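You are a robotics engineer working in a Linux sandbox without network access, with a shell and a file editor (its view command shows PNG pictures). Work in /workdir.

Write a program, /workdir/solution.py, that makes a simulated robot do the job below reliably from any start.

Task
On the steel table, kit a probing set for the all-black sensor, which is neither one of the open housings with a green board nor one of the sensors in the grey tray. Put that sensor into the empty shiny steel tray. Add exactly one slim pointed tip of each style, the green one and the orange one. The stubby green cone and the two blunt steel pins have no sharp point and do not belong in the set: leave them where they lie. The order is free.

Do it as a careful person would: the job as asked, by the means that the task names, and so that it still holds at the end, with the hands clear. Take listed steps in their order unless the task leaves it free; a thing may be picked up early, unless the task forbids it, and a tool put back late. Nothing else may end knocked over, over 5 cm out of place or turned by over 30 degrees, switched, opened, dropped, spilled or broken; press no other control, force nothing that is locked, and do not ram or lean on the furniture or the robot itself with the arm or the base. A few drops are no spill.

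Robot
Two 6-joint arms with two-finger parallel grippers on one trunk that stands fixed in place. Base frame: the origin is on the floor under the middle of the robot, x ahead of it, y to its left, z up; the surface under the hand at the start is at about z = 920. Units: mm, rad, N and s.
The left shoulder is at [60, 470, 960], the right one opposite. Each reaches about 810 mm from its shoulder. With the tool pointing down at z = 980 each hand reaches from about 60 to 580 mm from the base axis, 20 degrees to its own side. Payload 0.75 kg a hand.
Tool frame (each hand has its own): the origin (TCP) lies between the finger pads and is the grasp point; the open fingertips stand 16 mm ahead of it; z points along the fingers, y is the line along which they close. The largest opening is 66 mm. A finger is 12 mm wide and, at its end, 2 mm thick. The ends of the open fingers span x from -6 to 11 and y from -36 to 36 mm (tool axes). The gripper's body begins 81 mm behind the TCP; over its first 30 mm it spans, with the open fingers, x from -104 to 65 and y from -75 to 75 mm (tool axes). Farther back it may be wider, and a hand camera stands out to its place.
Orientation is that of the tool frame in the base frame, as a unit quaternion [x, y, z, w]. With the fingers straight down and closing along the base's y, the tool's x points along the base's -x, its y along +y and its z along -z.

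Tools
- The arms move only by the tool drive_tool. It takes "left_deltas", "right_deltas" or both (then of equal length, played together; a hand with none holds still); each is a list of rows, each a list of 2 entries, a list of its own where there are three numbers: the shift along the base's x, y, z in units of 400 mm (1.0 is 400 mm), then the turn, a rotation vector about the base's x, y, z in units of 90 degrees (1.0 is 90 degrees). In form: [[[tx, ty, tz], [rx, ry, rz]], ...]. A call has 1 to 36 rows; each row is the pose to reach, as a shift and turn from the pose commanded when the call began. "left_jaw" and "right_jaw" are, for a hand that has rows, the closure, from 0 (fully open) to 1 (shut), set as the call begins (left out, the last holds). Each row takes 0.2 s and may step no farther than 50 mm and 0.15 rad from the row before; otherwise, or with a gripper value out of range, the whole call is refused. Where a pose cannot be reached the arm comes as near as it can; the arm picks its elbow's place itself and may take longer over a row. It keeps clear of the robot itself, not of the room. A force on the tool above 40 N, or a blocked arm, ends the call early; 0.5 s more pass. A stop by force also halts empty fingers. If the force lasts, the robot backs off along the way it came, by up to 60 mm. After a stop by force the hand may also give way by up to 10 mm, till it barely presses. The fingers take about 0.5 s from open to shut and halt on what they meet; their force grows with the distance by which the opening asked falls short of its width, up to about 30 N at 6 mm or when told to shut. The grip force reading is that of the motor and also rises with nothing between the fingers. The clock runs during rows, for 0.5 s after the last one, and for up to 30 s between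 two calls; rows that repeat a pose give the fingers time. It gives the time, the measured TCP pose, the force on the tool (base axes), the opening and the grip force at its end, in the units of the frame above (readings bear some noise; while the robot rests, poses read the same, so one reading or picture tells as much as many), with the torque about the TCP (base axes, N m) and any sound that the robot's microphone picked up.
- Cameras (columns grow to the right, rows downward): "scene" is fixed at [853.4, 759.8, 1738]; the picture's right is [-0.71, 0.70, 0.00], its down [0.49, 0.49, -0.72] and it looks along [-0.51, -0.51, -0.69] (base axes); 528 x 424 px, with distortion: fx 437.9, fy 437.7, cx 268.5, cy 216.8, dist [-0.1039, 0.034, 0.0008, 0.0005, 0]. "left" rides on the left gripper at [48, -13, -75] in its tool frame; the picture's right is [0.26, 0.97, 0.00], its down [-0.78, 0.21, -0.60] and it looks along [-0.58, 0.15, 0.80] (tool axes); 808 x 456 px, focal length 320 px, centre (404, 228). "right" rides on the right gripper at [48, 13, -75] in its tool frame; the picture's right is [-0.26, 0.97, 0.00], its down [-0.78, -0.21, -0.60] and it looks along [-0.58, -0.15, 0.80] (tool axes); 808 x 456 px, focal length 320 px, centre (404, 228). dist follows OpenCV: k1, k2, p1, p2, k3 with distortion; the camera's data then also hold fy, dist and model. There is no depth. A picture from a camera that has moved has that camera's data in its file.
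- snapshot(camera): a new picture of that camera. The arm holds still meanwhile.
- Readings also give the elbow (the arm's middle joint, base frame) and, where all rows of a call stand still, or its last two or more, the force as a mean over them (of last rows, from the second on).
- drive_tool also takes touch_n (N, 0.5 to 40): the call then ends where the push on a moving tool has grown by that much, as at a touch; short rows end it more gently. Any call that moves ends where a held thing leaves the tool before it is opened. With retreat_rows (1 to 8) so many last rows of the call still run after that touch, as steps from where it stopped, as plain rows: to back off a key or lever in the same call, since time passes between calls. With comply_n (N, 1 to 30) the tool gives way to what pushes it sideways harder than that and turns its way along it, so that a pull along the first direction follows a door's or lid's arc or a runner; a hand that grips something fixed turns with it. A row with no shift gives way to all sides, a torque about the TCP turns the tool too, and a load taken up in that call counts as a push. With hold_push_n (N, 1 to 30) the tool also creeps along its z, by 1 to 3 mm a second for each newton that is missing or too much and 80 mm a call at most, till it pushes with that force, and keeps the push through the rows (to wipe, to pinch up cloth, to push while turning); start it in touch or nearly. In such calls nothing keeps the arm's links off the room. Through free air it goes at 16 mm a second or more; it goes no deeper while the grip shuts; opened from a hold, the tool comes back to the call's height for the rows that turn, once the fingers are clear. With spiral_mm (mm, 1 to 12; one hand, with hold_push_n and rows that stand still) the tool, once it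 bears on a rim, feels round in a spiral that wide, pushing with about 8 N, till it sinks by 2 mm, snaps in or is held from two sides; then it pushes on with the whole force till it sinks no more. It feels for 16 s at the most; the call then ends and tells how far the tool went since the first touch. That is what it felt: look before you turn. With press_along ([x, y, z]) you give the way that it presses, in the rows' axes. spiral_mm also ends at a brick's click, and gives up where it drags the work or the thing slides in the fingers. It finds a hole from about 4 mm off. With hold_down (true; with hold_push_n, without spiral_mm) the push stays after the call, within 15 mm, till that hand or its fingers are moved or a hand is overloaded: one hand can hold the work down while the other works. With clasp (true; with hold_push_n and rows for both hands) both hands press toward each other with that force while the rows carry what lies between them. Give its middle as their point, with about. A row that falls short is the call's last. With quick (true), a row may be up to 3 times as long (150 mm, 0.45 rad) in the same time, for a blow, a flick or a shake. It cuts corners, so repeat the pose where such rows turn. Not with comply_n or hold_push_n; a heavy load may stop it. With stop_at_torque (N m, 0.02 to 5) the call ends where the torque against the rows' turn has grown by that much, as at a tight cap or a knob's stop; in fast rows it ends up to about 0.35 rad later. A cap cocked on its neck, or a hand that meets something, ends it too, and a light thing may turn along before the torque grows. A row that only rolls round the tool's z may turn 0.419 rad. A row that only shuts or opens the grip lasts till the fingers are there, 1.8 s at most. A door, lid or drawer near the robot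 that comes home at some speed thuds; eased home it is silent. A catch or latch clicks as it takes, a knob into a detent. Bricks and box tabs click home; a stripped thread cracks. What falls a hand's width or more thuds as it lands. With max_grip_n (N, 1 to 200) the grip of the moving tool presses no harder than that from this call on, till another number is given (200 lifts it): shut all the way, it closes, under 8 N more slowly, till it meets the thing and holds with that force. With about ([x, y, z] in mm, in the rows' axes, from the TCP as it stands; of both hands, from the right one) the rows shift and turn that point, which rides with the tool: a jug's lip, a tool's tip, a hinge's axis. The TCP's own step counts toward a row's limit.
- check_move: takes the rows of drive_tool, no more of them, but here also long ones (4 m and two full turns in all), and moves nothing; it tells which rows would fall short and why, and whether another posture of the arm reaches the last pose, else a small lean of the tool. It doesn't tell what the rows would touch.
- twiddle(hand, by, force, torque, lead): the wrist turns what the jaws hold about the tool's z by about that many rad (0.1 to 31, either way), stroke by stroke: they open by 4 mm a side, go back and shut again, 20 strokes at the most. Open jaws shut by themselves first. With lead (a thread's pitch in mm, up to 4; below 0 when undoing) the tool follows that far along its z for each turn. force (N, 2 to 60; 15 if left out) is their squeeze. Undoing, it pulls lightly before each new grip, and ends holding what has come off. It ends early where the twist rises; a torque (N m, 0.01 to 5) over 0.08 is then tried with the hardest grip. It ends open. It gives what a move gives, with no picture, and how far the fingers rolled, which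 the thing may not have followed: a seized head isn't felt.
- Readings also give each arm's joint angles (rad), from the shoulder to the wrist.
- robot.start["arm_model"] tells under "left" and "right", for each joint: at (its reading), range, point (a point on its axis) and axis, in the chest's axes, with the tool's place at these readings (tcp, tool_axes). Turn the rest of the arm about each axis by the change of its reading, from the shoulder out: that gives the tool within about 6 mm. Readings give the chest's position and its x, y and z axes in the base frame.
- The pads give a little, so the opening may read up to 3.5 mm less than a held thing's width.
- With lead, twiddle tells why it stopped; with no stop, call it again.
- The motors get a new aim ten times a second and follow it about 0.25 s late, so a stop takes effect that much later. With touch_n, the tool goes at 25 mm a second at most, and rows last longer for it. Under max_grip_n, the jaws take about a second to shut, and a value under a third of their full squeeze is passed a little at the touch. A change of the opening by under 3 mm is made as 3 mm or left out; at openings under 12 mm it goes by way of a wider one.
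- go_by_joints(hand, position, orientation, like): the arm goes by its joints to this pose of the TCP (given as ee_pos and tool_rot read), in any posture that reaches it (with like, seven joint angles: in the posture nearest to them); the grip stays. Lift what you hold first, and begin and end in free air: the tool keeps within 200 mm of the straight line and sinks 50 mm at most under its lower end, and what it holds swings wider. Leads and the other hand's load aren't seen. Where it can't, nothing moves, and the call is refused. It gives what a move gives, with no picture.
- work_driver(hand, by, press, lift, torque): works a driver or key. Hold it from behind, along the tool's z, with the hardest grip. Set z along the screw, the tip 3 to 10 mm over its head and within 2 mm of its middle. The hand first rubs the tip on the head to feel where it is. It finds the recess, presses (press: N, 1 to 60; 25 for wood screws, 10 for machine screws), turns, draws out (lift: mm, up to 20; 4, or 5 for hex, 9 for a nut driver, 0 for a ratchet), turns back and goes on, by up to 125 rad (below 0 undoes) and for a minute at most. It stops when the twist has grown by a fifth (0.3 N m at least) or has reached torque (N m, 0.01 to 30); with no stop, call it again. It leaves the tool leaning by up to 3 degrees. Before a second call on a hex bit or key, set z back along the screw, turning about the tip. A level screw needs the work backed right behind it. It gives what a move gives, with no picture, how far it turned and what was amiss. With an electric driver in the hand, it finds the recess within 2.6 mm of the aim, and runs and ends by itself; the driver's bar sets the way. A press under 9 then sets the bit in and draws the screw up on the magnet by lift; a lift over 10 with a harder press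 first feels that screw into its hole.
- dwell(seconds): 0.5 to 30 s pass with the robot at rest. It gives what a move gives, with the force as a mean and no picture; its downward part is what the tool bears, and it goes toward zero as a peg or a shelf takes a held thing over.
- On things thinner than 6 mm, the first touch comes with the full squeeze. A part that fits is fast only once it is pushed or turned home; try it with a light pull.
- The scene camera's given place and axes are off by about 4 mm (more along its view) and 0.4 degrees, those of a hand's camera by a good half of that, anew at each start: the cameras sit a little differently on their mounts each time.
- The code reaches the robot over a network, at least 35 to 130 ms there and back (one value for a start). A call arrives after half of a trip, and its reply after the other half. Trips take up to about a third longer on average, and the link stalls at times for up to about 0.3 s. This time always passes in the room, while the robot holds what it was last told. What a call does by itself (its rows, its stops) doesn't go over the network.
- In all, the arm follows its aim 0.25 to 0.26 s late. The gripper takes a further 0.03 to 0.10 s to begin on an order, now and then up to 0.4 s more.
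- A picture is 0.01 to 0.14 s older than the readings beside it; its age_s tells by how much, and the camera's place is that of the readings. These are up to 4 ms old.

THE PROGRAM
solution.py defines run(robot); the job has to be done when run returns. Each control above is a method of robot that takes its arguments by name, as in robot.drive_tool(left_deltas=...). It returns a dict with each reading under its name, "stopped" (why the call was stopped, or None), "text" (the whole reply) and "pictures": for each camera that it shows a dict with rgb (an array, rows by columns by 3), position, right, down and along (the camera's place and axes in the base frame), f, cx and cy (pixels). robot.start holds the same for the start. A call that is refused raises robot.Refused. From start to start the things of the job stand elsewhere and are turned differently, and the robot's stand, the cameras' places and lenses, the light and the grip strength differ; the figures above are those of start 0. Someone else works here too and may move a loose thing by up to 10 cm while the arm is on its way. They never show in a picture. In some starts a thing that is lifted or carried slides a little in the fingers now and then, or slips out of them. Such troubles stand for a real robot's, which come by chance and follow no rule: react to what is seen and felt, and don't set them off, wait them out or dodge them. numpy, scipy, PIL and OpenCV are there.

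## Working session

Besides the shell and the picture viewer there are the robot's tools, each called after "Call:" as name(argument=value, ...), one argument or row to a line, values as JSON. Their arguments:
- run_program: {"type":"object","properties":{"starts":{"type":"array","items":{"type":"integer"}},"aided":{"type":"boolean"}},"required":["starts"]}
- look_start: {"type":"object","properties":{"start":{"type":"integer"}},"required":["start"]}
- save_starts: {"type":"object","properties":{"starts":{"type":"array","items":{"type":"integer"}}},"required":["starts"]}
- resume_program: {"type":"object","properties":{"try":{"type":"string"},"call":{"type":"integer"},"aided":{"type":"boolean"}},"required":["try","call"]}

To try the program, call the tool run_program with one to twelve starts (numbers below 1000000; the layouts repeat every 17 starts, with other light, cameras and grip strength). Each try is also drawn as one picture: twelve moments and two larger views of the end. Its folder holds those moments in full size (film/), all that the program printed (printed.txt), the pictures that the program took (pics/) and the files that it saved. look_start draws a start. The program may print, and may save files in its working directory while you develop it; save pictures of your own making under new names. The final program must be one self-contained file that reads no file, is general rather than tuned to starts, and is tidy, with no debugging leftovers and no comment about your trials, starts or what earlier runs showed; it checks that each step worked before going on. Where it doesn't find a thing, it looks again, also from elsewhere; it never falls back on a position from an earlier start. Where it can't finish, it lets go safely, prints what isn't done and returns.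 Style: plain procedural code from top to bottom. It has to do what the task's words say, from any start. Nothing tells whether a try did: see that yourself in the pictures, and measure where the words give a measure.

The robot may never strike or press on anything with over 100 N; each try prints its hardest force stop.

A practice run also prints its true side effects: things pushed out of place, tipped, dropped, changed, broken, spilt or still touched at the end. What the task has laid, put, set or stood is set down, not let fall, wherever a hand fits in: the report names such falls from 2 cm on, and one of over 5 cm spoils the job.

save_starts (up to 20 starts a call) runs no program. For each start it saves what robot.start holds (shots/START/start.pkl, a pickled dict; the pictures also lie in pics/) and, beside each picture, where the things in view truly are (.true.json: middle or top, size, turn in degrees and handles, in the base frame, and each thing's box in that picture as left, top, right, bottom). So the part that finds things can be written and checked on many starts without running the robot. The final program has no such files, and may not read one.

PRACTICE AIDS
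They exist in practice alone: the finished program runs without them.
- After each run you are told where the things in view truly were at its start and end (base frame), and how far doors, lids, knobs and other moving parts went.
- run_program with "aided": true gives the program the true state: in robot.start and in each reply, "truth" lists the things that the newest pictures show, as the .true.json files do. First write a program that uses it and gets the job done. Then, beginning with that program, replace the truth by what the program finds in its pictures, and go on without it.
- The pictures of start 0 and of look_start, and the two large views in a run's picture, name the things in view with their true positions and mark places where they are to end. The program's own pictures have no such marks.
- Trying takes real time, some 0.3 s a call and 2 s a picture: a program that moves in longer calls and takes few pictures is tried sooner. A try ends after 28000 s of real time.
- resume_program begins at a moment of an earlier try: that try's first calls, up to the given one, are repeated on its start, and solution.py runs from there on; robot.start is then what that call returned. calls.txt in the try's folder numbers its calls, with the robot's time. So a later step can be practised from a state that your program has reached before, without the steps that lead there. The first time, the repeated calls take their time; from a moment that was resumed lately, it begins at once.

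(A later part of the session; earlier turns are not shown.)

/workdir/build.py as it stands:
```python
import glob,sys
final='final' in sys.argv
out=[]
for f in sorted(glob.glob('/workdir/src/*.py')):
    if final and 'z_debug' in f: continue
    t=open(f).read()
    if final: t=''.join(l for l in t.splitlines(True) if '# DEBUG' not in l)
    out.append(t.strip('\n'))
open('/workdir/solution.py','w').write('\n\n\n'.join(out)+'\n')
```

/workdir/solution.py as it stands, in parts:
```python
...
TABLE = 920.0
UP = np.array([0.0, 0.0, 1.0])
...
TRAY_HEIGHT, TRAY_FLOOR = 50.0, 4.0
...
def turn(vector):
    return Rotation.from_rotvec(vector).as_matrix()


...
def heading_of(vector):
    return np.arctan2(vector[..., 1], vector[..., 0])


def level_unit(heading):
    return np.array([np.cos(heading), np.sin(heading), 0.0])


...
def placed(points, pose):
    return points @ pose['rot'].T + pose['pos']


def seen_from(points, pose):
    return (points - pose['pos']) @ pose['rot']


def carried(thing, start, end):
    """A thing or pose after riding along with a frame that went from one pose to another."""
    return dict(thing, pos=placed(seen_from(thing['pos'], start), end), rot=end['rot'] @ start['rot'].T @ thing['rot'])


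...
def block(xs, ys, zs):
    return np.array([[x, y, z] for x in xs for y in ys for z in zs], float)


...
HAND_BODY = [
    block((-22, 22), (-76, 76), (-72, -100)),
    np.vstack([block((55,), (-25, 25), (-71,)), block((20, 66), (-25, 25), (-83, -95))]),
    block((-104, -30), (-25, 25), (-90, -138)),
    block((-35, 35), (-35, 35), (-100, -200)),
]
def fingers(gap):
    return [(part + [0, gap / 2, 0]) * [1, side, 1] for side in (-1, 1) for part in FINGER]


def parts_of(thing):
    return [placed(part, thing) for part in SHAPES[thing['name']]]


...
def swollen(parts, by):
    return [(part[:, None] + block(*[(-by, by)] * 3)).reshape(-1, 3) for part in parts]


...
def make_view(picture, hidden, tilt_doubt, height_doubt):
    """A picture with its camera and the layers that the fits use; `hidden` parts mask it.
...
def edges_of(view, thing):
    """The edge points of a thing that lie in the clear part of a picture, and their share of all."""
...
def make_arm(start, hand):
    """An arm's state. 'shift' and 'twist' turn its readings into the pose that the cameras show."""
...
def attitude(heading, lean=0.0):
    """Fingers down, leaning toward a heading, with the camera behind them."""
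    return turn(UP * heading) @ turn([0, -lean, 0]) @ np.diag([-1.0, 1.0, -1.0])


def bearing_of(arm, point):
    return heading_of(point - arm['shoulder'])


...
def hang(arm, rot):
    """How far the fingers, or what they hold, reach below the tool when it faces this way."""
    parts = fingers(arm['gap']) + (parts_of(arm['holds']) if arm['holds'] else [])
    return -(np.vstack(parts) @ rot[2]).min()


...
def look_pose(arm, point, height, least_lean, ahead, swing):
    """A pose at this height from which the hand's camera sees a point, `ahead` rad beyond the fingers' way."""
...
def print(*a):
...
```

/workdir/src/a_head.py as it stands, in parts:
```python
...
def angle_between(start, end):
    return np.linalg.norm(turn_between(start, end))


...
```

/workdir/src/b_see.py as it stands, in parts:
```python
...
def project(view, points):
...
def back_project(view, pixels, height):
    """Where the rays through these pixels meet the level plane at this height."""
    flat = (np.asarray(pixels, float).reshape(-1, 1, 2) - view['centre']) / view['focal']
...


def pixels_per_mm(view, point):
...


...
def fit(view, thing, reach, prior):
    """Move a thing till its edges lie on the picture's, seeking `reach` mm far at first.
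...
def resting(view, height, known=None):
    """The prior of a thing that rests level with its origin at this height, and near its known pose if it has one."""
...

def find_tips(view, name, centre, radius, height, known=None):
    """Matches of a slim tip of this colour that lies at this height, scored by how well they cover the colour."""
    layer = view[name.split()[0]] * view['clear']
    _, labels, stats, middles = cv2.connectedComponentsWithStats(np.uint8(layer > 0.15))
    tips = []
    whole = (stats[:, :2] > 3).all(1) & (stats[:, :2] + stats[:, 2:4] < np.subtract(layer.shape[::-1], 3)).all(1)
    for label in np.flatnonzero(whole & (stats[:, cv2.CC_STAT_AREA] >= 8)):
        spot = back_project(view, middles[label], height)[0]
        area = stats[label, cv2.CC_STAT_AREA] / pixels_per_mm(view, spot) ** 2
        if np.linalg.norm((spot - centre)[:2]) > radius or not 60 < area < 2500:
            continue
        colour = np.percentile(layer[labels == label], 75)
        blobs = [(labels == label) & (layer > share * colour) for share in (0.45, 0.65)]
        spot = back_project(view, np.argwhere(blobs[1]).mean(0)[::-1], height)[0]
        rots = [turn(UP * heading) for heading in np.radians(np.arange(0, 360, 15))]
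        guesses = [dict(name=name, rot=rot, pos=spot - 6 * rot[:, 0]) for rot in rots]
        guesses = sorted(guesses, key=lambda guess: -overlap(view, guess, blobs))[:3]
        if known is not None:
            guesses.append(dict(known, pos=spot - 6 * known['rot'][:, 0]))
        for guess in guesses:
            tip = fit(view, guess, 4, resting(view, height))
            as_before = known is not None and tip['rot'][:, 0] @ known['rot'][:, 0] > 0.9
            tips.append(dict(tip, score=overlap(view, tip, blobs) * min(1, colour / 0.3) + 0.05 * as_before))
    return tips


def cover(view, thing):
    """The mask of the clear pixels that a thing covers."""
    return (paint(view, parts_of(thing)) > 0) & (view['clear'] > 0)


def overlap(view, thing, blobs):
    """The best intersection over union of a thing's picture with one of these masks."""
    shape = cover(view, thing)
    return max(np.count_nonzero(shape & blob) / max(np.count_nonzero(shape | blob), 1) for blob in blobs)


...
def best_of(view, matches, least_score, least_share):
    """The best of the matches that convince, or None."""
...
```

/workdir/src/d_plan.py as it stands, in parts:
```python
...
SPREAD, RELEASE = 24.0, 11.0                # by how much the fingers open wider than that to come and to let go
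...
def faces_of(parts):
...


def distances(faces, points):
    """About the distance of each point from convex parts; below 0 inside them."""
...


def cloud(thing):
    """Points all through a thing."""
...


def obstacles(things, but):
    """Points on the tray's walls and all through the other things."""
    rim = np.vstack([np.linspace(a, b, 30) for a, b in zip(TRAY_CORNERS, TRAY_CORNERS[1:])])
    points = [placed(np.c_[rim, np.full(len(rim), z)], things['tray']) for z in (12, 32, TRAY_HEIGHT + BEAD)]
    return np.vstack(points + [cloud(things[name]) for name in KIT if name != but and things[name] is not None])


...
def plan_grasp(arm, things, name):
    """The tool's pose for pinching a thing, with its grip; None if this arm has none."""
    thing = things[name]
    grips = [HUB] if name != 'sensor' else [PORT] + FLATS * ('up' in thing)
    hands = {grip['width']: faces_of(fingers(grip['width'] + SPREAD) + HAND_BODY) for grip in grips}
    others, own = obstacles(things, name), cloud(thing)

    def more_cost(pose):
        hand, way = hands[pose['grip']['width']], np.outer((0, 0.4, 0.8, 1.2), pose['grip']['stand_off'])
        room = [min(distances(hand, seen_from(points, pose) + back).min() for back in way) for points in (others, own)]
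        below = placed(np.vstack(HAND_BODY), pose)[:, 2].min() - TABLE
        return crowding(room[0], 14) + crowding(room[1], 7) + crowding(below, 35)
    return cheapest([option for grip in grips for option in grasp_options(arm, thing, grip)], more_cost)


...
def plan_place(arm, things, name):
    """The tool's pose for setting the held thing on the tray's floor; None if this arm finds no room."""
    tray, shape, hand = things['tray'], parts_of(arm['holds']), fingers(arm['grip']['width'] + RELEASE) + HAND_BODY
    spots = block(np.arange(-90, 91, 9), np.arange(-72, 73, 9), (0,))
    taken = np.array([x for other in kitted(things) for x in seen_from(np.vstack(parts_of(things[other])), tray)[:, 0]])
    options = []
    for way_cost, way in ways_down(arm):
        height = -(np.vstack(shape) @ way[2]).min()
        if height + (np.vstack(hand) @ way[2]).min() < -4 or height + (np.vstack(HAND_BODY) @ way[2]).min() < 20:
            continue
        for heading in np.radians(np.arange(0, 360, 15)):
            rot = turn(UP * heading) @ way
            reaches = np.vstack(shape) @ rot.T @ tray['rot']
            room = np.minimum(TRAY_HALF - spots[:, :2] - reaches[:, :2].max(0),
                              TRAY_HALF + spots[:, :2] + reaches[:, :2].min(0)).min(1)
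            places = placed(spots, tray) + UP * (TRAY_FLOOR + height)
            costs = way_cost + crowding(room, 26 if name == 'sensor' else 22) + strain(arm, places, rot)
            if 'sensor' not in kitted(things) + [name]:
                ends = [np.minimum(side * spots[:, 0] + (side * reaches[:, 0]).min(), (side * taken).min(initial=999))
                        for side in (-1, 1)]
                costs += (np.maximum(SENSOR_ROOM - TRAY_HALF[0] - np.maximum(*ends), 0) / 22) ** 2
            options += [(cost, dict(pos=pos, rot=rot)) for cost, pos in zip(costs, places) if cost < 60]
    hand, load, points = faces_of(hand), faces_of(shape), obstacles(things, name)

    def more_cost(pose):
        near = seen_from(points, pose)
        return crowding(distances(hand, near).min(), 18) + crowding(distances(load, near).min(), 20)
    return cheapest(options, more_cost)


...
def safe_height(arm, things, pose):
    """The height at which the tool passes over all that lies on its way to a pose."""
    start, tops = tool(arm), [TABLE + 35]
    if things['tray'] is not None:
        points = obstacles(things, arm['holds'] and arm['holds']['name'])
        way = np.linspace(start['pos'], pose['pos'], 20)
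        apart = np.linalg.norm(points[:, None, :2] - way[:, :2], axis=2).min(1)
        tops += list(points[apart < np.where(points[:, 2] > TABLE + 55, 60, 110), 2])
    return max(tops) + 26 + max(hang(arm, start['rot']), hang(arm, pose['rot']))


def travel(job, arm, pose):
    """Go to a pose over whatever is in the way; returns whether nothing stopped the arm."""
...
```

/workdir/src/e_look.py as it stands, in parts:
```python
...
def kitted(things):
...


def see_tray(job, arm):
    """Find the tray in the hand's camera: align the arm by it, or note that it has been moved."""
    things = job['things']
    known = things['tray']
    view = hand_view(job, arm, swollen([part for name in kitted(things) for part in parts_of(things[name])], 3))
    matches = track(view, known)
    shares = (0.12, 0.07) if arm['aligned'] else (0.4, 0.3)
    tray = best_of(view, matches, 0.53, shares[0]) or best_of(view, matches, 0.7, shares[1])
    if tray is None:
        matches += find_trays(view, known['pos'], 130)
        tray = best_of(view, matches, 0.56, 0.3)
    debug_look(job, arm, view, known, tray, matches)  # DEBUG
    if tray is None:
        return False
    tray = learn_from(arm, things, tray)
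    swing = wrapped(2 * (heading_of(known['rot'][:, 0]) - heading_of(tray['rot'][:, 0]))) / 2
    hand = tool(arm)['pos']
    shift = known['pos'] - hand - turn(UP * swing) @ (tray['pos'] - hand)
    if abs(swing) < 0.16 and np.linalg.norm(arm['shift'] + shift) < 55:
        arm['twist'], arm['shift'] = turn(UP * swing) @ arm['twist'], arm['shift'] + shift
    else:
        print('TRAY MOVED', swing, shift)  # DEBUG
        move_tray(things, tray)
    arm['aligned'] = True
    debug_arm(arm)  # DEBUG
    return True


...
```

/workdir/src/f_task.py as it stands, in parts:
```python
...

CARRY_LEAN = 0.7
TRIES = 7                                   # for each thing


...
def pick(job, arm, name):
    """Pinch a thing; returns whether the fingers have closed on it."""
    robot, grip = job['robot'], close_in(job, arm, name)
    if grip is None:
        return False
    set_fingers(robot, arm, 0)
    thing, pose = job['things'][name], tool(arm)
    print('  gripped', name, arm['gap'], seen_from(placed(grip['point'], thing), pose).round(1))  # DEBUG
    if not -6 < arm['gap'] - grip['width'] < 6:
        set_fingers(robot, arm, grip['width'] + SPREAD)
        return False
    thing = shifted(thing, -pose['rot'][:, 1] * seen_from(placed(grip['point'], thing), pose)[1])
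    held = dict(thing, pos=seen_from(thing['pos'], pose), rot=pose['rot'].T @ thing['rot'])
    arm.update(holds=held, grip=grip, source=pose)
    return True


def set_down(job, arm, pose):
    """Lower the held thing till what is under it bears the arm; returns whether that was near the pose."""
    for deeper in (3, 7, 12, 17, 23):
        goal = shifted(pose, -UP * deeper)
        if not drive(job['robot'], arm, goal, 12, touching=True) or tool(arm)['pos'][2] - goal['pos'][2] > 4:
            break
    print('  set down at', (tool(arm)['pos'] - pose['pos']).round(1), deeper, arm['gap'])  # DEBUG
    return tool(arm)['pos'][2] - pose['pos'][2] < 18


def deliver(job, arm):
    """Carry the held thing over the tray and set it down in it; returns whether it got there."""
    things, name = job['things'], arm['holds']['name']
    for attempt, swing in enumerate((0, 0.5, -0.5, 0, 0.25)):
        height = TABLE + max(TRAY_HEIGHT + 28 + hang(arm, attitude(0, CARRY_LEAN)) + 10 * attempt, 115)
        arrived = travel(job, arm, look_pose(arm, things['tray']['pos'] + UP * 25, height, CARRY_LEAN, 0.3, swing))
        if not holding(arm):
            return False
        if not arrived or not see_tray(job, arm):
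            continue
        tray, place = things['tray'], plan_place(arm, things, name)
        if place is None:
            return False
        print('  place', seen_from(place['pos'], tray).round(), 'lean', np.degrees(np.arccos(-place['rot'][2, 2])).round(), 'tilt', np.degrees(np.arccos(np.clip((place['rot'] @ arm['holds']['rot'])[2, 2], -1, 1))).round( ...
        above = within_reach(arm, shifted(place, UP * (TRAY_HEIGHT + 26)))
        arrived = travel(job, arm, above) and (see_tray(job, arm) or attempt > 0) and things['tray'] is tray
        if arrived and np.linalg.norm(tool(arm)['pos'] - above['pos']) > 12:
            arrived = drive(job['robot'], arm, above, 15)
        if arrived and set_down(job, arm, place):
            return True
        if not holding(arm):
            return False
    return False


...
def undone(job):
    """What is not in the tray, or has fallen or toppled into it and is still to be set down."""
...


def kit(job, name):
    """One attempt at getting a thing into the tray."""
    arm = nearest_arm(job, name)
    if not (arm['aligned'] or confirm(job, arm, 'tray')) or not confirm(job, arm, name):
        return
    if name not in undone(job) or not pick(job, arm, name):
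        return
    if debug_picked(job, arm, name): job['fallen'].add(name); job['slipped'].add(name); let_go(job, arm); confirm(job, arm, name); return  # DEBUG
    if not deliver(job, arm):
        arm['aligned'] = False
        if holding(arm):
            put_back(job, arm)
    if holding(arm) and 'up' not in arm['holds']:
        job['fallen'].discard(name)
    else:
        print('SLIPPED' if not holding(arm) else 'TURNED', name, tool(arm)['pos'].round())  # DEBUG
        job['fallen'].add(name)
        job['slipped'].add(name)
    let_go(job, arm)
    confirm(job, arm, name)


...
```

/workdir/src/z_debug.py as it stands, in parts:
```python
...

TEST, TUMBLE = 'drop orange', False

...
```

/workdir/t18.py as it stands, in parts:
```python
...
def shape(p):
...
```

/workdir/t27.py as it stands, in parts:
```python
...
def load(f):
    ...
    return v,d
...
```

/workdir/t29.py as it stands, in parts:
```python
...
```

View /workdir/z.png

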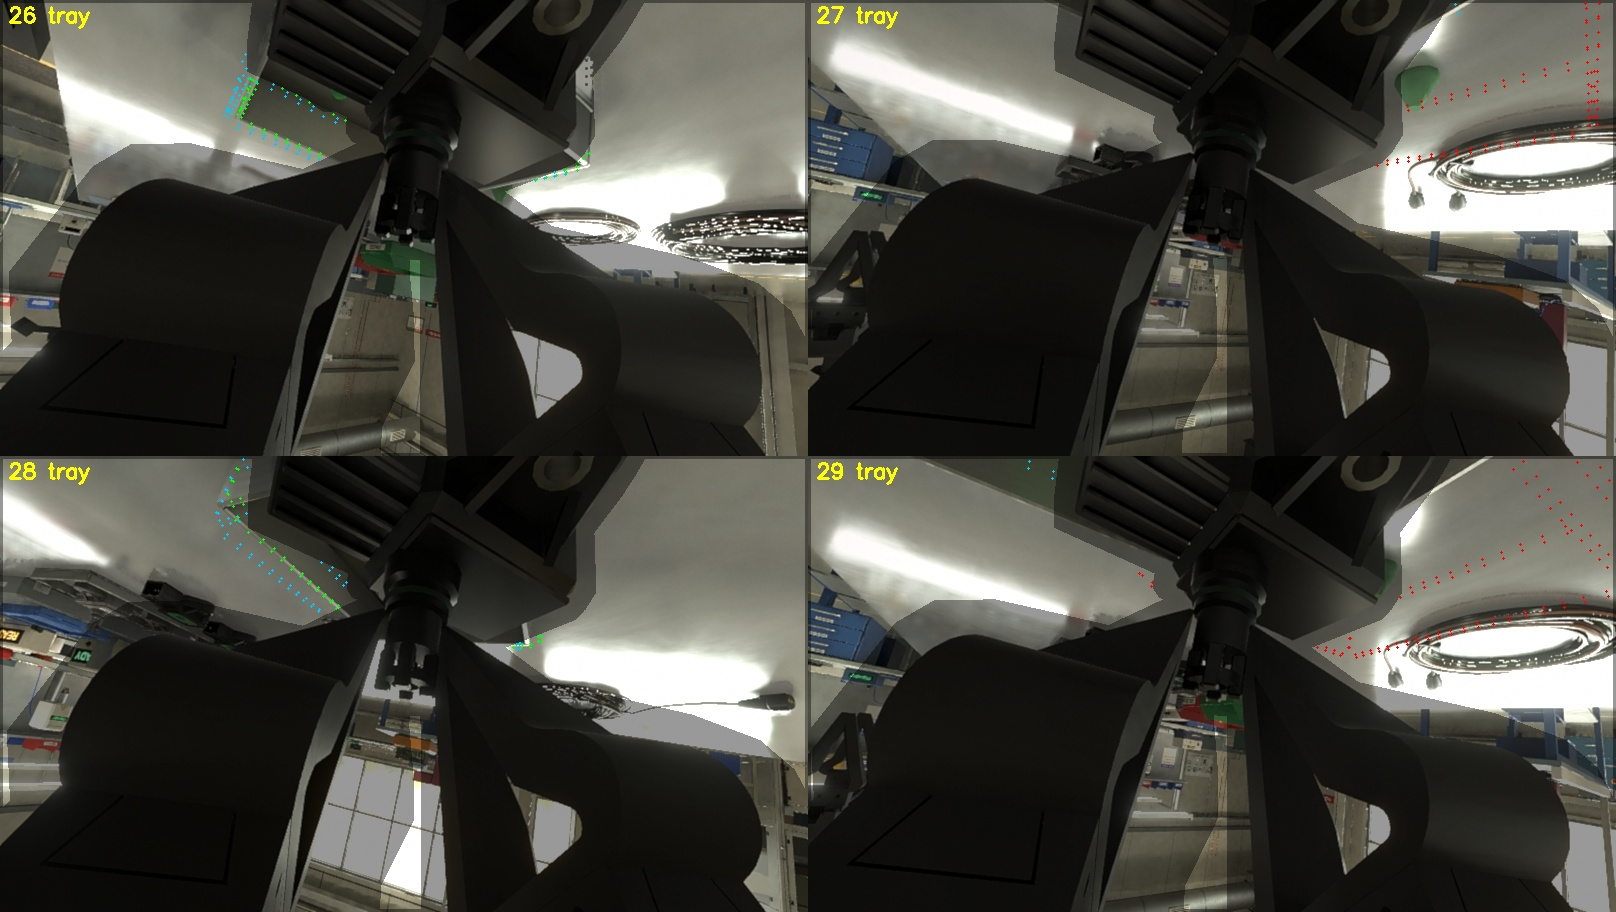

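```bash
cd /workdir && mkdir -p old/v16 && cp src/*.py old/v16/ && cat > t31.py <<'E'
# predicted tray share for candidate look poses with a load in hand
import sys,glob,pickle,numpy as np
import solution as S
from t27 import load
start=pickle.load(open('shots/0/start.pkl','rb'))
for run in sorted(glob.glob('runs/013_*')+glob.glob('runs/016_*')):
    L=open(run+'/log.txt').read()
    done=set()
    for f in sorted(glob.glob(run+'/look*.pkl')):
        d=pickle.load(open(f,'rb'))
        if not d['holds'] or d['holds']['name'] in done or d['holds']['name']=='green tip': continue
        done.add(d['holds']['name'])
        hand='left' if f"look {d['n']} t=" in L and L.split(f"look {d['n']} t=")[1].split()[1]=='left' else 'right'
        arm=S.make_arm(start,hand);arm['holds']=d['holds'];arm['gap']=d['gap']
        v,d=load(f);tray=d['things']['tray']
        own=S.swollen(S.fingers(d['gap']),2)+S.swollen(S.parts_of(d['holds']),3)
        v['clear']=S.make_view(dict(rgb=v['rgb'],position=v['pos'],right=v['axes'][0],down=v['axes'][1],along=v['axes'][2],f=v['focal'][0],cx=v['centre'][0]+.5,cy=v['centre'][1]+.5),[S.placed(p,d['tool']) for p in own],1,1)['clear']
        height=S.TABLE+max(S.TRAY_HEIGHT+28+S.hang(arm,S.attitude(0,S.CARRY_LEAN)),115)
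        out=[]
        for swing in (0,.5,-.5):
            row=[]
            for aside in (-180,-120,-60,0,60,120,180):
                point=tray['pos']+S.UP*25+aside*S.level_unit(S.bearing_of(arm,tray['pos'])+swing+np.pi/2)
                pose=S.look_pose(arm,point,height,S.CARRY_LEAN,.3,swing)
                cam=S.carried(dict(pos=v['pos'],rot=v['axes'].T),d['tool'],pose)
                row.append(int(100*S.edges_of(dict(v,pos=cam['pos'],axes=cam['rot'].T),tray)[2]))
            out.append(' '.join(f'{x:2d}' for x in row))
        if d['holds']['name']=='sensor' or run[-1] in '12': print(run[5:],hand[0],d['holds']['name'][:3],' | '.join(out))
E
python t31.py
```

```text
013_start31 r ora 38 30 34 48 53 45 50 | 37 33 42 54 62 41 47 | 31 37 32 38 45 46 50
013_start31 l sen 40 44 32 27 29 29 36 | 59 41 28 19 24 27 39 | 36 41 35 29 31 34 44
013_start32 r ora 41 31 35 50 56 43 53 | 48 44 44 54 64 46 49 | 40 32 30 42 50 62 83
013_start32 l sen 44 49 28 18 21 23 26 | 53 44 31 11 16 27 27 | 41 50 32 19 26 25 24
013_start33 l sen 39 41 29 28 31 37 30 | 36 46 36 34 32 30 27 | 43 39 32 18 27 33 38
013_start34 l sen 43 46 25 30 26 29 35 | 53 42 28 20 26 30 42 | 41 49 33 35 27 32 34
013_start35 l sen 42 49 28 28 25 23 26 | 55 46 32 19 17 27 28 | 43 45 36 31 27 27 23
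013_start36 l sen 39 46 31 22 29 27 35 | 56 42 30 19 24 30 39 | 35 41 34 28 32 33 38
013_start37 l sen 44 49 33 37 28 30 32 | 61 46 26 29 27 29 36 | 41 47 37 36 33 31 32
013_start38 l sen 40 48 27 21 21 26 30 | 45 42 30 17 26 30 29 | 37 45 36 23 27 26 27
013_start39 l sen 41 39 33 33 35 43 34 | 43 46 44 39 36 34 31 | 51 41 31 30 27 34 42
013_start40 l sen 41 46 33 30 30 32 38 | 65 45 28 25 25 30 41 | 39 43 40 32 33 35 42
013_start41 r ora 39 32 35 50 56 44 52 | 37 35 46 55 64 49 46 | 35 35 32 41 50 52 50
013_start41 l sen 39 44 29 31 26 25 38 | 55 42 27 18 22 29 39 | 38 42 32 34 30 31 44
013_start42 r ora 34 43 39 46 43 35 48 | 41 34 30 39 46 46 51 | 37 37 47 52 58 37 48
013_start42 l sen 45 46 45 37 38 33 33 | 48 47 42 42 31 31 34 | 43 45 36 30 33 43 37
016_start1018 l sen 43 49 27 17 20 22 26 | 50 43 31 10 15 26 27 | 40 48 31 19 24 25 23
016_start1019 l sen 44 39 30 24 30 33 31 | 40 48 33 30 31 31 28 | 50 43 32 13 23 30 38
016_start1020 l sen 42 48 25 29 22 27 33 | 51 41 28 19 23 29 41 | 40 50 33 34 26 29 32
016_start1021 r ora 38 29 38 54 62 37 46 | 35 38 37 58 57 43 47 | 38 32 26 46 54 47 49
016_start1021 l sen 41 49 28 26 24 21 25 | 55 45 30 17 16 25 27 | 42 45 34 25 26 26 22
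016_start1022 r ora 40 32 34 45 53 53 50 | 38 34 43 54 61 44 50 | 33 37 33 42 46 46 49
016_start1022 l sen 39 45 30 18 29 27 33 | 58 41 29 17 24 30 36 | 37 41 33 28 31 33 35
016_start1023 l sen 42 49 31 35 26 26 32 | 57 46 29 28 21 27 34 | 39 47 39 36 30 30 29
```

```bash
cd /workdir && python - <<'E'
import re
def sub(f,a,b):
    t=open(f).read();assert t.count(a)==1,(f,a,t.count(a));open(f,'w').write(t.replace(a,b))
# B
sub('src/d_plan.py',"""    hands = {grip['width']: faces_of(fingers(grip['width'] + SPREAD) + HAND_BODY) for grip in grips}
    others, own = obstacles(things, name), cloud(thing)

    def more_cost(pose):
        hand, way = hands[pose['grip']['width']], np.outer((0, 0.4, 0.8, 1.2), pose['grip']['stand_off'])
        room = [min(distances(hand, seen_from(points, pose) + back).min() for back in way) for points in (others, own)]
""","""    others, own, keep_apart = obstacles(things, name), cloud(thing), {}
    for width in {grip['width'] for grip in grips}:
        hand = fingers(width + SPREAD) + HAND_BODY
        between = block((-2, 8), (-width, width), (16, -58))
        keep_apart[width] = ((faces_of(hand + [between]), others), (faces_of(hand), own))

    def more_cost(pose):
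        way = np.outer((0, 0.4, 0.8, 1.2), pose['grip']['stand_off'])
        room = [min(distances(hand, seen_from(points, pose) + back).min() for back in way)
                for hand, points in keep_apart[pose['grip']['width']]]
""")
sub('src/d_plan.py',"block((-2, 8), (-width, width), (16, -58))","block((-2, 8), (-width / 2 - SPREAD / 2, width / 2 + SPREAD / 2), (16, -58))")
sub('src/d_plan.py','def obstacles(things, but):','def obstacles(things, but=None):')
sub('src/d_plan.py',"faces_of(shape), obstacles(things, name)","faces_of(shape), obstacles(things)")
sub('src/d_plan.py',"obstacles(things, arm['holds'] and arm['holds']['name'])","obstacles(things)")
# C
sub('src/f_task.py',"""    arm.update(holds=held, grip=grip, source=pose)
""","""    arm.update(holds=held, grip=grip, source=pose)
    job['things'][name] = None
""")
# D
sub('src/f_task.py',"pose['pos'][2] < 18","pose['pos'][2] < 13")
# E
sub('src/f_task.py',"""    for attempt, swing in enumerate((0, 0.5, -0.5, 0, 0.25)):
        height = TABLE + max(TRAY_HEIGHT + 28 + hang(arm, attitude(0, CARRY_LEAN)) + 10 * attempt, 115)
        arrived = travel(job, arm, look_pose(arm, things['tray']['pos'] + UP * 25, height, CARRY_LEAN, 0.3, swing))
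""","""    for attempt, swing in enumerate((0, 0.5, -0.5, 0, 0.25)):
        height = TABLE + max(TRAY_HEIGHT + 28 + hang(arm, attitude(0, CARRY_LEAN)) + 10 * attempt, 115)
        point = things['tray']['pos'] + UP * 25
        if name == 'sensor' and attempt != 3:
            point += PAST_SENSOR * level_unit(bearing_of(arm, point) + swing - np.sign(arm['shoulder'][1]) * np.pi / 2)
        arrived = travel(job, arm, look_pose(arm, point, height, CARRY_LEAN, 0.3, swing))
""")
sub('src/f_task.py',"""CARRY_LEAN = 0.7
""","""CARRY_LEAN = 0.7
PAST_SENSOR = 120.0                         # the held sensor hides the tray unless the hand points this far beside it
""")
sub('src/e_look.py',"""    shares = (0.12, 0.07) if arm['aligned'] else (0.4, 0.3)
    tray = best_of(view, matches, 0.53, shares[0]) or best_of(view, matches, 0.7, shares[1])
""","""    tray = best_of(view, matches, 0.53, 0.25 if arm['aligned'] else 0.4)
    tray = tray or best_of(view, matches, 0.68, 0.08 if arm['aligned'] else 0.3)
""")
# A
sub('src/b_see.py',"""        colour = np.percentile(layer[labels == label], 75)
        blobs = [(labels == label) & (layer > share * colour) for share in (0.45, 0.65)]
        spot = back_project(view, np.argwhere(blobs[1]).mean(0)[::-1], height)[0]
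        rots = [turn(UP * heading) for heading in np.radians(np.arange(0, 360, 15))]
        guesses = [dict(name=name, rot=rot, pos=spot - 6 * rot[:, 0]) for rot in rots]
        guesses = sorted(guesses, key=lambda guess: -overlap(view, guess, blobs))[:3]
        if known is not None:
            guesses.append(dict(known, pos=spot - 6 * known['rot'][:, 0]))
""","""        patch = labels == label
        colour, vivid = np.percentile(layer[patch], 75), np.percentile(view['vivid'][patch], 85)
        blobs = [patch & (layer > share * colour) for share in (0.45, 0.65)]
        blobs += [patch & (view['vivid'] > share * vivid) for share in (0.45, 0.6)]
        rots, guesses = [turn(UP * heading) for heading in np.radians(np.arange(0, 360, 15))], []
        for blob in blobs[1::2]:
            spot = back_project(view, np.argwhere(blob).mean(0)[::-1], height)[0]
            around = [dict(name=name, rot=rot, pos=spot - 6 * rot[:, 0]) for rot in rots]
            guesses += sorted(around, key=lambda guess: -overlap(view, guess, [blob]))[:3]
            if known is not None:
                guesses.append(dict(known, pos=spot - 6 * known['rot'][:, 0]))
""")
E
python build.py; cat > t32.py <<'E'
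import sys,glob,pickle,numpy as np
import solution as S
from t27 import load
import cv2
ims=[]
for run,ns in (('016_start1019',(15,16,19,20,21,22,30,31,35,36)),('016_start1022',(34,41))):
    for n in ns:
        v,d=load(f'runs/{run}/look{n:02d}.pkl');k=d['known']
        ms=S.find_tips(v,k['name'],k['pos'],150,k['pos'][2],k)
        m=max(ms,key=lambda m:m['score'])
        print(run,n,round(m['score'],2),m['pos'].round(),round(np.degrees(S.heading_of(m['rot'][:,0]))))
        im=np.ascontiguousarray(v['rgb'][...,::-1]);c=S.project(v,m['pos']).round().astype(int)
        im=cv2.copyMakeBorder(im,100,100,100,100,0)[c[1]+40:c[1]+160,c[0]+40:c[0]+160];im=cv2.resize(im,None,fx=2,fy=2)
        for u in S.project(v,S.edges_of(v,m)[0])[::3]: cv2.circle(im,tuple(((u-c+60)*2).round().astype(int)),1,(255,0,0),-1)
        cv2.putText(im,f"{n} {m['score']:.2f}",(4,16),0,.5,(0,255,255),1);ims.append(im)
cv2.imwrite('z.png',np.vstack([np.hstack(ims[:6]),np.hstack(ims[6:])]))
E
python t32.py; time python t29.py
```

```text
016_start1019 15 0.93 [457. -41. 934.] 126
016_start1019 16 0.9 [457. -31. 923.] 125
016_start1019 19 0.95 [457. -40. 934.] 126
016_start1019 20 0.87 [456. -28. 920.] 125
016_start1019 21 0.96 [450. -22. 926.] 124
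016_start1019 22 0.99 [457. -37. 942.] 125
016_start1019 30 0.93 [460. -44. 932.] 113
016_start1019 31 0.9 [459. -26. 915.] 110
016_start1019 35 0.93 [455. -38. 931.] 110
016_start1019 36 0.88 [453. -24. 923.] 109
016_start1022 34 0.75 [469.   3. 918.] 57
016_start1022 41 0.52 [477.  20. 933.] -148
260
(np.float64(0.72), np.float64(1.0), 309, '015_start1014/look13.pkl')
(np.float64(0.72), np.float64(0.65), 442, '013_start35/look28.pkl')
(np.float64(0.69), np.float64(0.56), 413, '013_start41/look15.pkl')
(np.float64(0.68), np.float64(1.0), 483, '015_start1010/look06.pkl')
(np.float64(0.68), np.float64(1.0), 477, '015_start1010/look17.pkl')
(np.float64(0.68), np.float64(1.0), 435, '013_start40/look06.pkl')
(np.float64(0.68), np.float64(1.0), 293, '015_start1014/look14.pkl')
(np.float64(0.67), np.float64(1.0), 346, '015_start1010/look22.pkl')
near [(np.float64(0.64), np.float64(1.0), 278, '013_start31/look15.pkl'), (np.float64(0.64), np.float64(1.0), 235, '013_start40/look24.pkl'), (np.float64(0.64), np.float64(0.79), 244, '013_start39/look21.pkl'), (np.float64(0.62), np.float64(1.0), 253, '013_start31/look16.pkl'), (np.float64(0.62), np.float64(1.0), 236, '013_start40/look23.pkl'), (np.float64(0.6), np.float64(0.84), 204, '013_start32/look22.pkl')]
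true hand [0.84 0.87 0.87 0.92 0.92 0.94 0.95 0.96] true scene [0.7  0.74 0.76 0.76 0.78 0.78 0.79 0.8 ]
real	0m51.099s
user	0m50.422s
sys	0m0.369s
```

View /workdir/z.png

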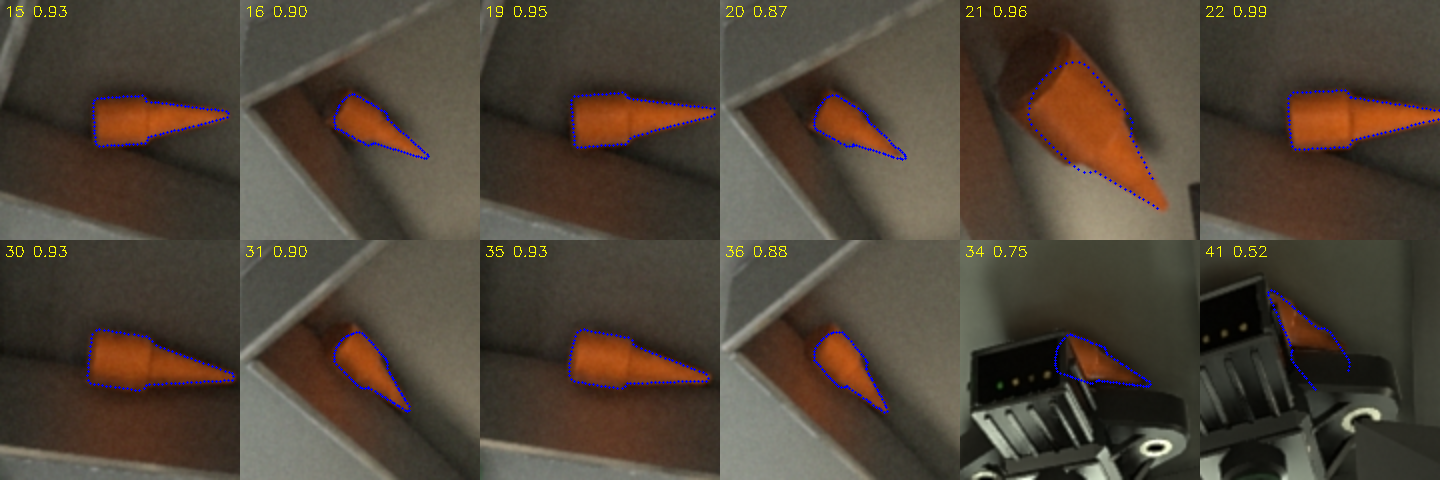

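```bash
cd /workdir && python - <<'E'
def sub(f,a,b):
    t=open(f).read();assert t.count(a)==1,(f,a,t.count(a));open(f,'w').write(t.replace(a,b))
t=open('src/b_see.py').read()
a=t.index('def find_tips');b=t.index('def cover')
t=t[:a]+'''def find_tips(view, name, centre, radius, height, known=None):
    """Matches of a slim tip of this colour that lies at this height, scored by how well they cover the colour.

    They may also cover only its bright core, which sets a tip apart from its reflection in the steel.
    """
    layer = view[name.split()[0]] * view['clear']
    _, labels, stats, middles = cv2.connectedComponentsWithStats(np.uint8(layer > 0.15))
    tips = []
    whole = (stats[:, :2] > 3).all(1) & (stats[:, :2] + stats[:, 2:4] < np.subtract(layer.shape[::-1], 3)).all(1)
    for label in np.flatnonzero(whole & (stats[:, cv2.CC_STAT_AREA] >= 8)):
        spot = back_project(view, middles[label], height)[0]
        area = stats[label, cv2.CC_STAT_AREA] / pixels_per_mm(view, spot) ** 2
        if np.linalg.norm((spot - centre)[:2]) > radius or not 60 < area < 2500:
            continue
        patch = labels == label
        colour, vivid = np.percentile(layer[patch], 75), np.percentile(view['vivid'][patch], 85)
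        blobs = [patch & (layer > share * colour) for share in (0.45, 0.65)]
        cores = [patch & (view['vivid'] > share * vivid) for share in (0.45, 0.6)]
        rots, guesses = [turn(UP * heading) for heading in np.radians(np.arange(0, 360, 15))], []
        for masks in (blobs, cores):
            spot = back_project(view, np.argwhere(masks[1]).mean(0)[::-1], height)[0]
            around = [dict(name=name, rot=rot, pos=spot - 6 * rot[:, 0]) for rot in rots]
            guesses += sorted(around, key=lambda guess: -overlap(view, guess, masks))[:3]
            if known is not None:
                guesses.append(dict(known, pos=spot - 6 * known['rot'][:, 0]))
        for guess in guesses:
            tip = fit(view, guess, 4, resting(view, height))
            as_before = known is not None and tip['rot'][:, 0] @ known['rot'][:, 0] > 0.9
            covered = max(overlap(view, tip, blobs), 0.9 * overlap(view, tip, cores))
            tips.append(dict(tip, score=covered * min(1, colour / 0.3) + 0.05 * as_before))
    return tips


'''+t[b:]
open('src/b_see.py','w').write(t)
E
python build.py; python t32.py; cat > t33.py <<'E'
import sys,glob,pickle,numpy as np,os
from t27 import load,S,Pool
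def one(f):
    d=pickle.load(open(f,'rb'));fo=d['found']
    if not fo or 'tip' not in fo['name']: return
    v,d=load(f);k=d['known']
    ms=S.find_tips(v,fo['name'],k['pos'],150,k['pos'][2],k) if k else S.find_tips(v,fo['name'],S.MIDDLE,520,928.)
    m=S.best_of(v,ms,.45,.5)
    return f,k is not None,np.linalg.norm(m['pos']-fo['pos']),S.angle_between(m['rot'],fo['rot']),m['score']-fo['score']
if __name__=='__main__':
    r=[x for x in Pool(os.cpu_count()).map(one,sorted(glob.glob('runs/013_*/look*.pkl'))) if x]
    for hand in (True,False):
        q=[x for x in r if x[1]==hand];print(len(q));[print(x[0],np.round(x[2:],2)) for x in sorted(q,key=lambda x:-x[2])[:5]]
E
python t33.py
```

```text
016_start1019 15 0.84 [457. -41. 934.] 126
016_start1019 16 0.81 [456. -31. 923.] 125
016_start1019 19 0.85 [457. -40. 934.] 126
016_start1019 20 0.79 [456. -28. 920.] 125
016_start1019 21 0.87 [450. -22. 926.] 124
016_start1019 22 0.9 [457. -37. 942.] 125
016_start1019 30 0.84 [460. -44. 932.] 113
016_start1019 31 0.82 [459. -26. 915.] 110
016_start1019 35 0.84 [455. -38. 931.] 110
016_start1019 36 0.8 [453. -24. 923.] 109
016_start1022 34 0.75 [469.   3. 918.] 57
016_start1022 41 0.52 [477.  20. 933.] -148
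125
runs/013_start36/look18.pkl [9.51 0.02 0.04]
runs/013_start36/look29.pkl [2.11 0.   0.01]
runs/013_start35/look28.pkl [1.58 0.   0.03]
runs/013_start39/look11.pkl [0.57 0.   0.  ]
runs/013_start32/look32.pkl [ 0.56  0.   -0.01]
24
runs/013_start32/look03.pkl [13.93  2.96  0.02]
runs/013_start41/look02.pkl [ 0.8   2.76 -0.  ]
runs/013_start39/look02.pkl [0.19 0.   0.03]
runs/013_start38/look03.pkl [0.18 0.   0.  ]
runs/013_start38/look02.pkl [ 0.17  0.02 -0.01]
```

```bash
cd /workdir && python - <<'E'
def sub(f,a,b):
    t=open(f).read();assert t.count(a)==1,(f,a,t.count(a));open(f,'w').write(t.replace(a,b))
sub('src/f_task.py','''def kit(job, name):
''','''def hemmed_in(arm, things, name):
    """Whether a tip lies in the tray with too little room for the fingers to take it up again."""
    if name == 'sensor' or name not in kitted(things):
        return False
    grasp = plan_grasp(arm, things, name)
    return grasp is None or grasp['cost'] > 6


def kit(job, name):
''')
sub('src/f_task.py','''    if name not in undone(job) or not pick(job, arm, name):
''','''    if hemmed_in(arm, job['things'], name):
        job['fallen'].discard(name)
    if name not in undone(job) or not pick(job, arm, name):
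''')
sub('src/z_debug.py',"TEST, TUMBLE = 'drop orange', False","TEST, TUMBLE = '', False")
E
python build.py; awk 'length>120 && !/DEBUG/ {print FILENAME": "FNR}' src/[a-f]*.py; (time python t25.py 1 sensor 40) 2>&1 | tail -12; python t25.py 2 orange 40 | tail -8
```

```text
 9
10
11
12
13
14
15
16

real	1m6.976s
user	2m9.491s
sys	0m0.692s
 9
10 | r d595 c9 l10 cz-0.18 sk0 p0
11 | r d619 c9 l29 cz-0.03 sk15 p1 | r d638 c9 l33 cz-0.00 sk15 p1 | r d621 c13 l38 cz-0.04 sk21 p2 | r d617 c9 l19 cz-0.07 sk0 p2 | r d644 c13 l38 cz0.05 sk-7 p0
12 | r d661 c8 l38 cz-0.02 sk7 p1 | r d575 c9 l19 cz0.04 sk-16 p0 | r d649 c12 l38 cz-0.03 sk21 p1 | r d668 c9 l38 cz-0.05 sk7 p1 | r d603 c9 l29 cz-0.06 sk15 p1 | r d606 c12 l29 cz-0.05 sk23 p1 | r d632 c10 l38 cz-0.04 sk14 p1 | r d667 c9 l38 cz0.02 sk14 p1 | r d618 c17 l15 cz0.07 sk0 p0 | r d624 c9 l19 cz0.09 sk0 p0
13 | r d658 c14 l38 cz-0.03 sk21 p2 | r d714 c15 l47 cz-0.02 sk-6 p2 | r d704 c26 l47 cz-0.03 sk25 p2 | NOGRASP d661 | r d716 c15 l47 cz0.03 sk6 p2 | r d694 c54 l47 cz0.33 sk30 NOPLACE | NOGRASP d695 | r d724 c17 l47 cz-0.03 sk-6 p2 | r d694 c11 l42 cz0.02 sk-6 p2 | r d681 c9 l38 cz0.03 sk7 p2 | r d690 c37 l47 cz-0.21 sk28 p4 | r d723 c17 l47 cz-0.04 sk-6 p2 | r d674 c21 l42 cz0.10 sk28 p2 | r d692 c50 l42 cz-0.33 sk31 NOPLACE | r d673 c8 l38 cz0.05 sk0 p3 | r d687 c21 l42 cz-0.07 sk28 p2 | r d671 c18 l38 cz0.07 sk29 p2 | r d645 c25 l42 cz-0.08 sk28 p2 | r d727 c18 l47 cz0.00 sk-12 p2 | r d693 c11 l42 cz0.01 sk0 p2
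14 | r d609 c12 l33 cz-0.05 sk22 p0 | r d615 c13 l29 cz0.07 sk23 p0 | r d601 c10 l19 cz0.10 sk16 p0 | r d626 c10 l38 cz-0.03 sk14 p0 | r d593 c9 l10 cz-0.18 sk0 p0
15 | r d633 c9 l33 cz0.04 sk15 p2 | r d613 c10 l33 cz0.02 sk15 p2 | r d638 c12 l38 cz-0.00 sk21 p3 | r d629 c9 l33 cz-0.05 sk7 p2 | r d658 c12 l38 cz-0.05 sk14 p2 | r d611 c15 l15 cz0.26 sk0 p3 | r d640 c13 l33 cz0.01 sk22 p2
16 | r d619 c8 l33 cz-0.00 sk15 p0 | r d597 c10 l10 cz0.18 sk0 p0 | r d604 c8 l29 cz-0.01 sk15 p0 | r d617 c13 l33 cz-0.05 sk22 p0
```

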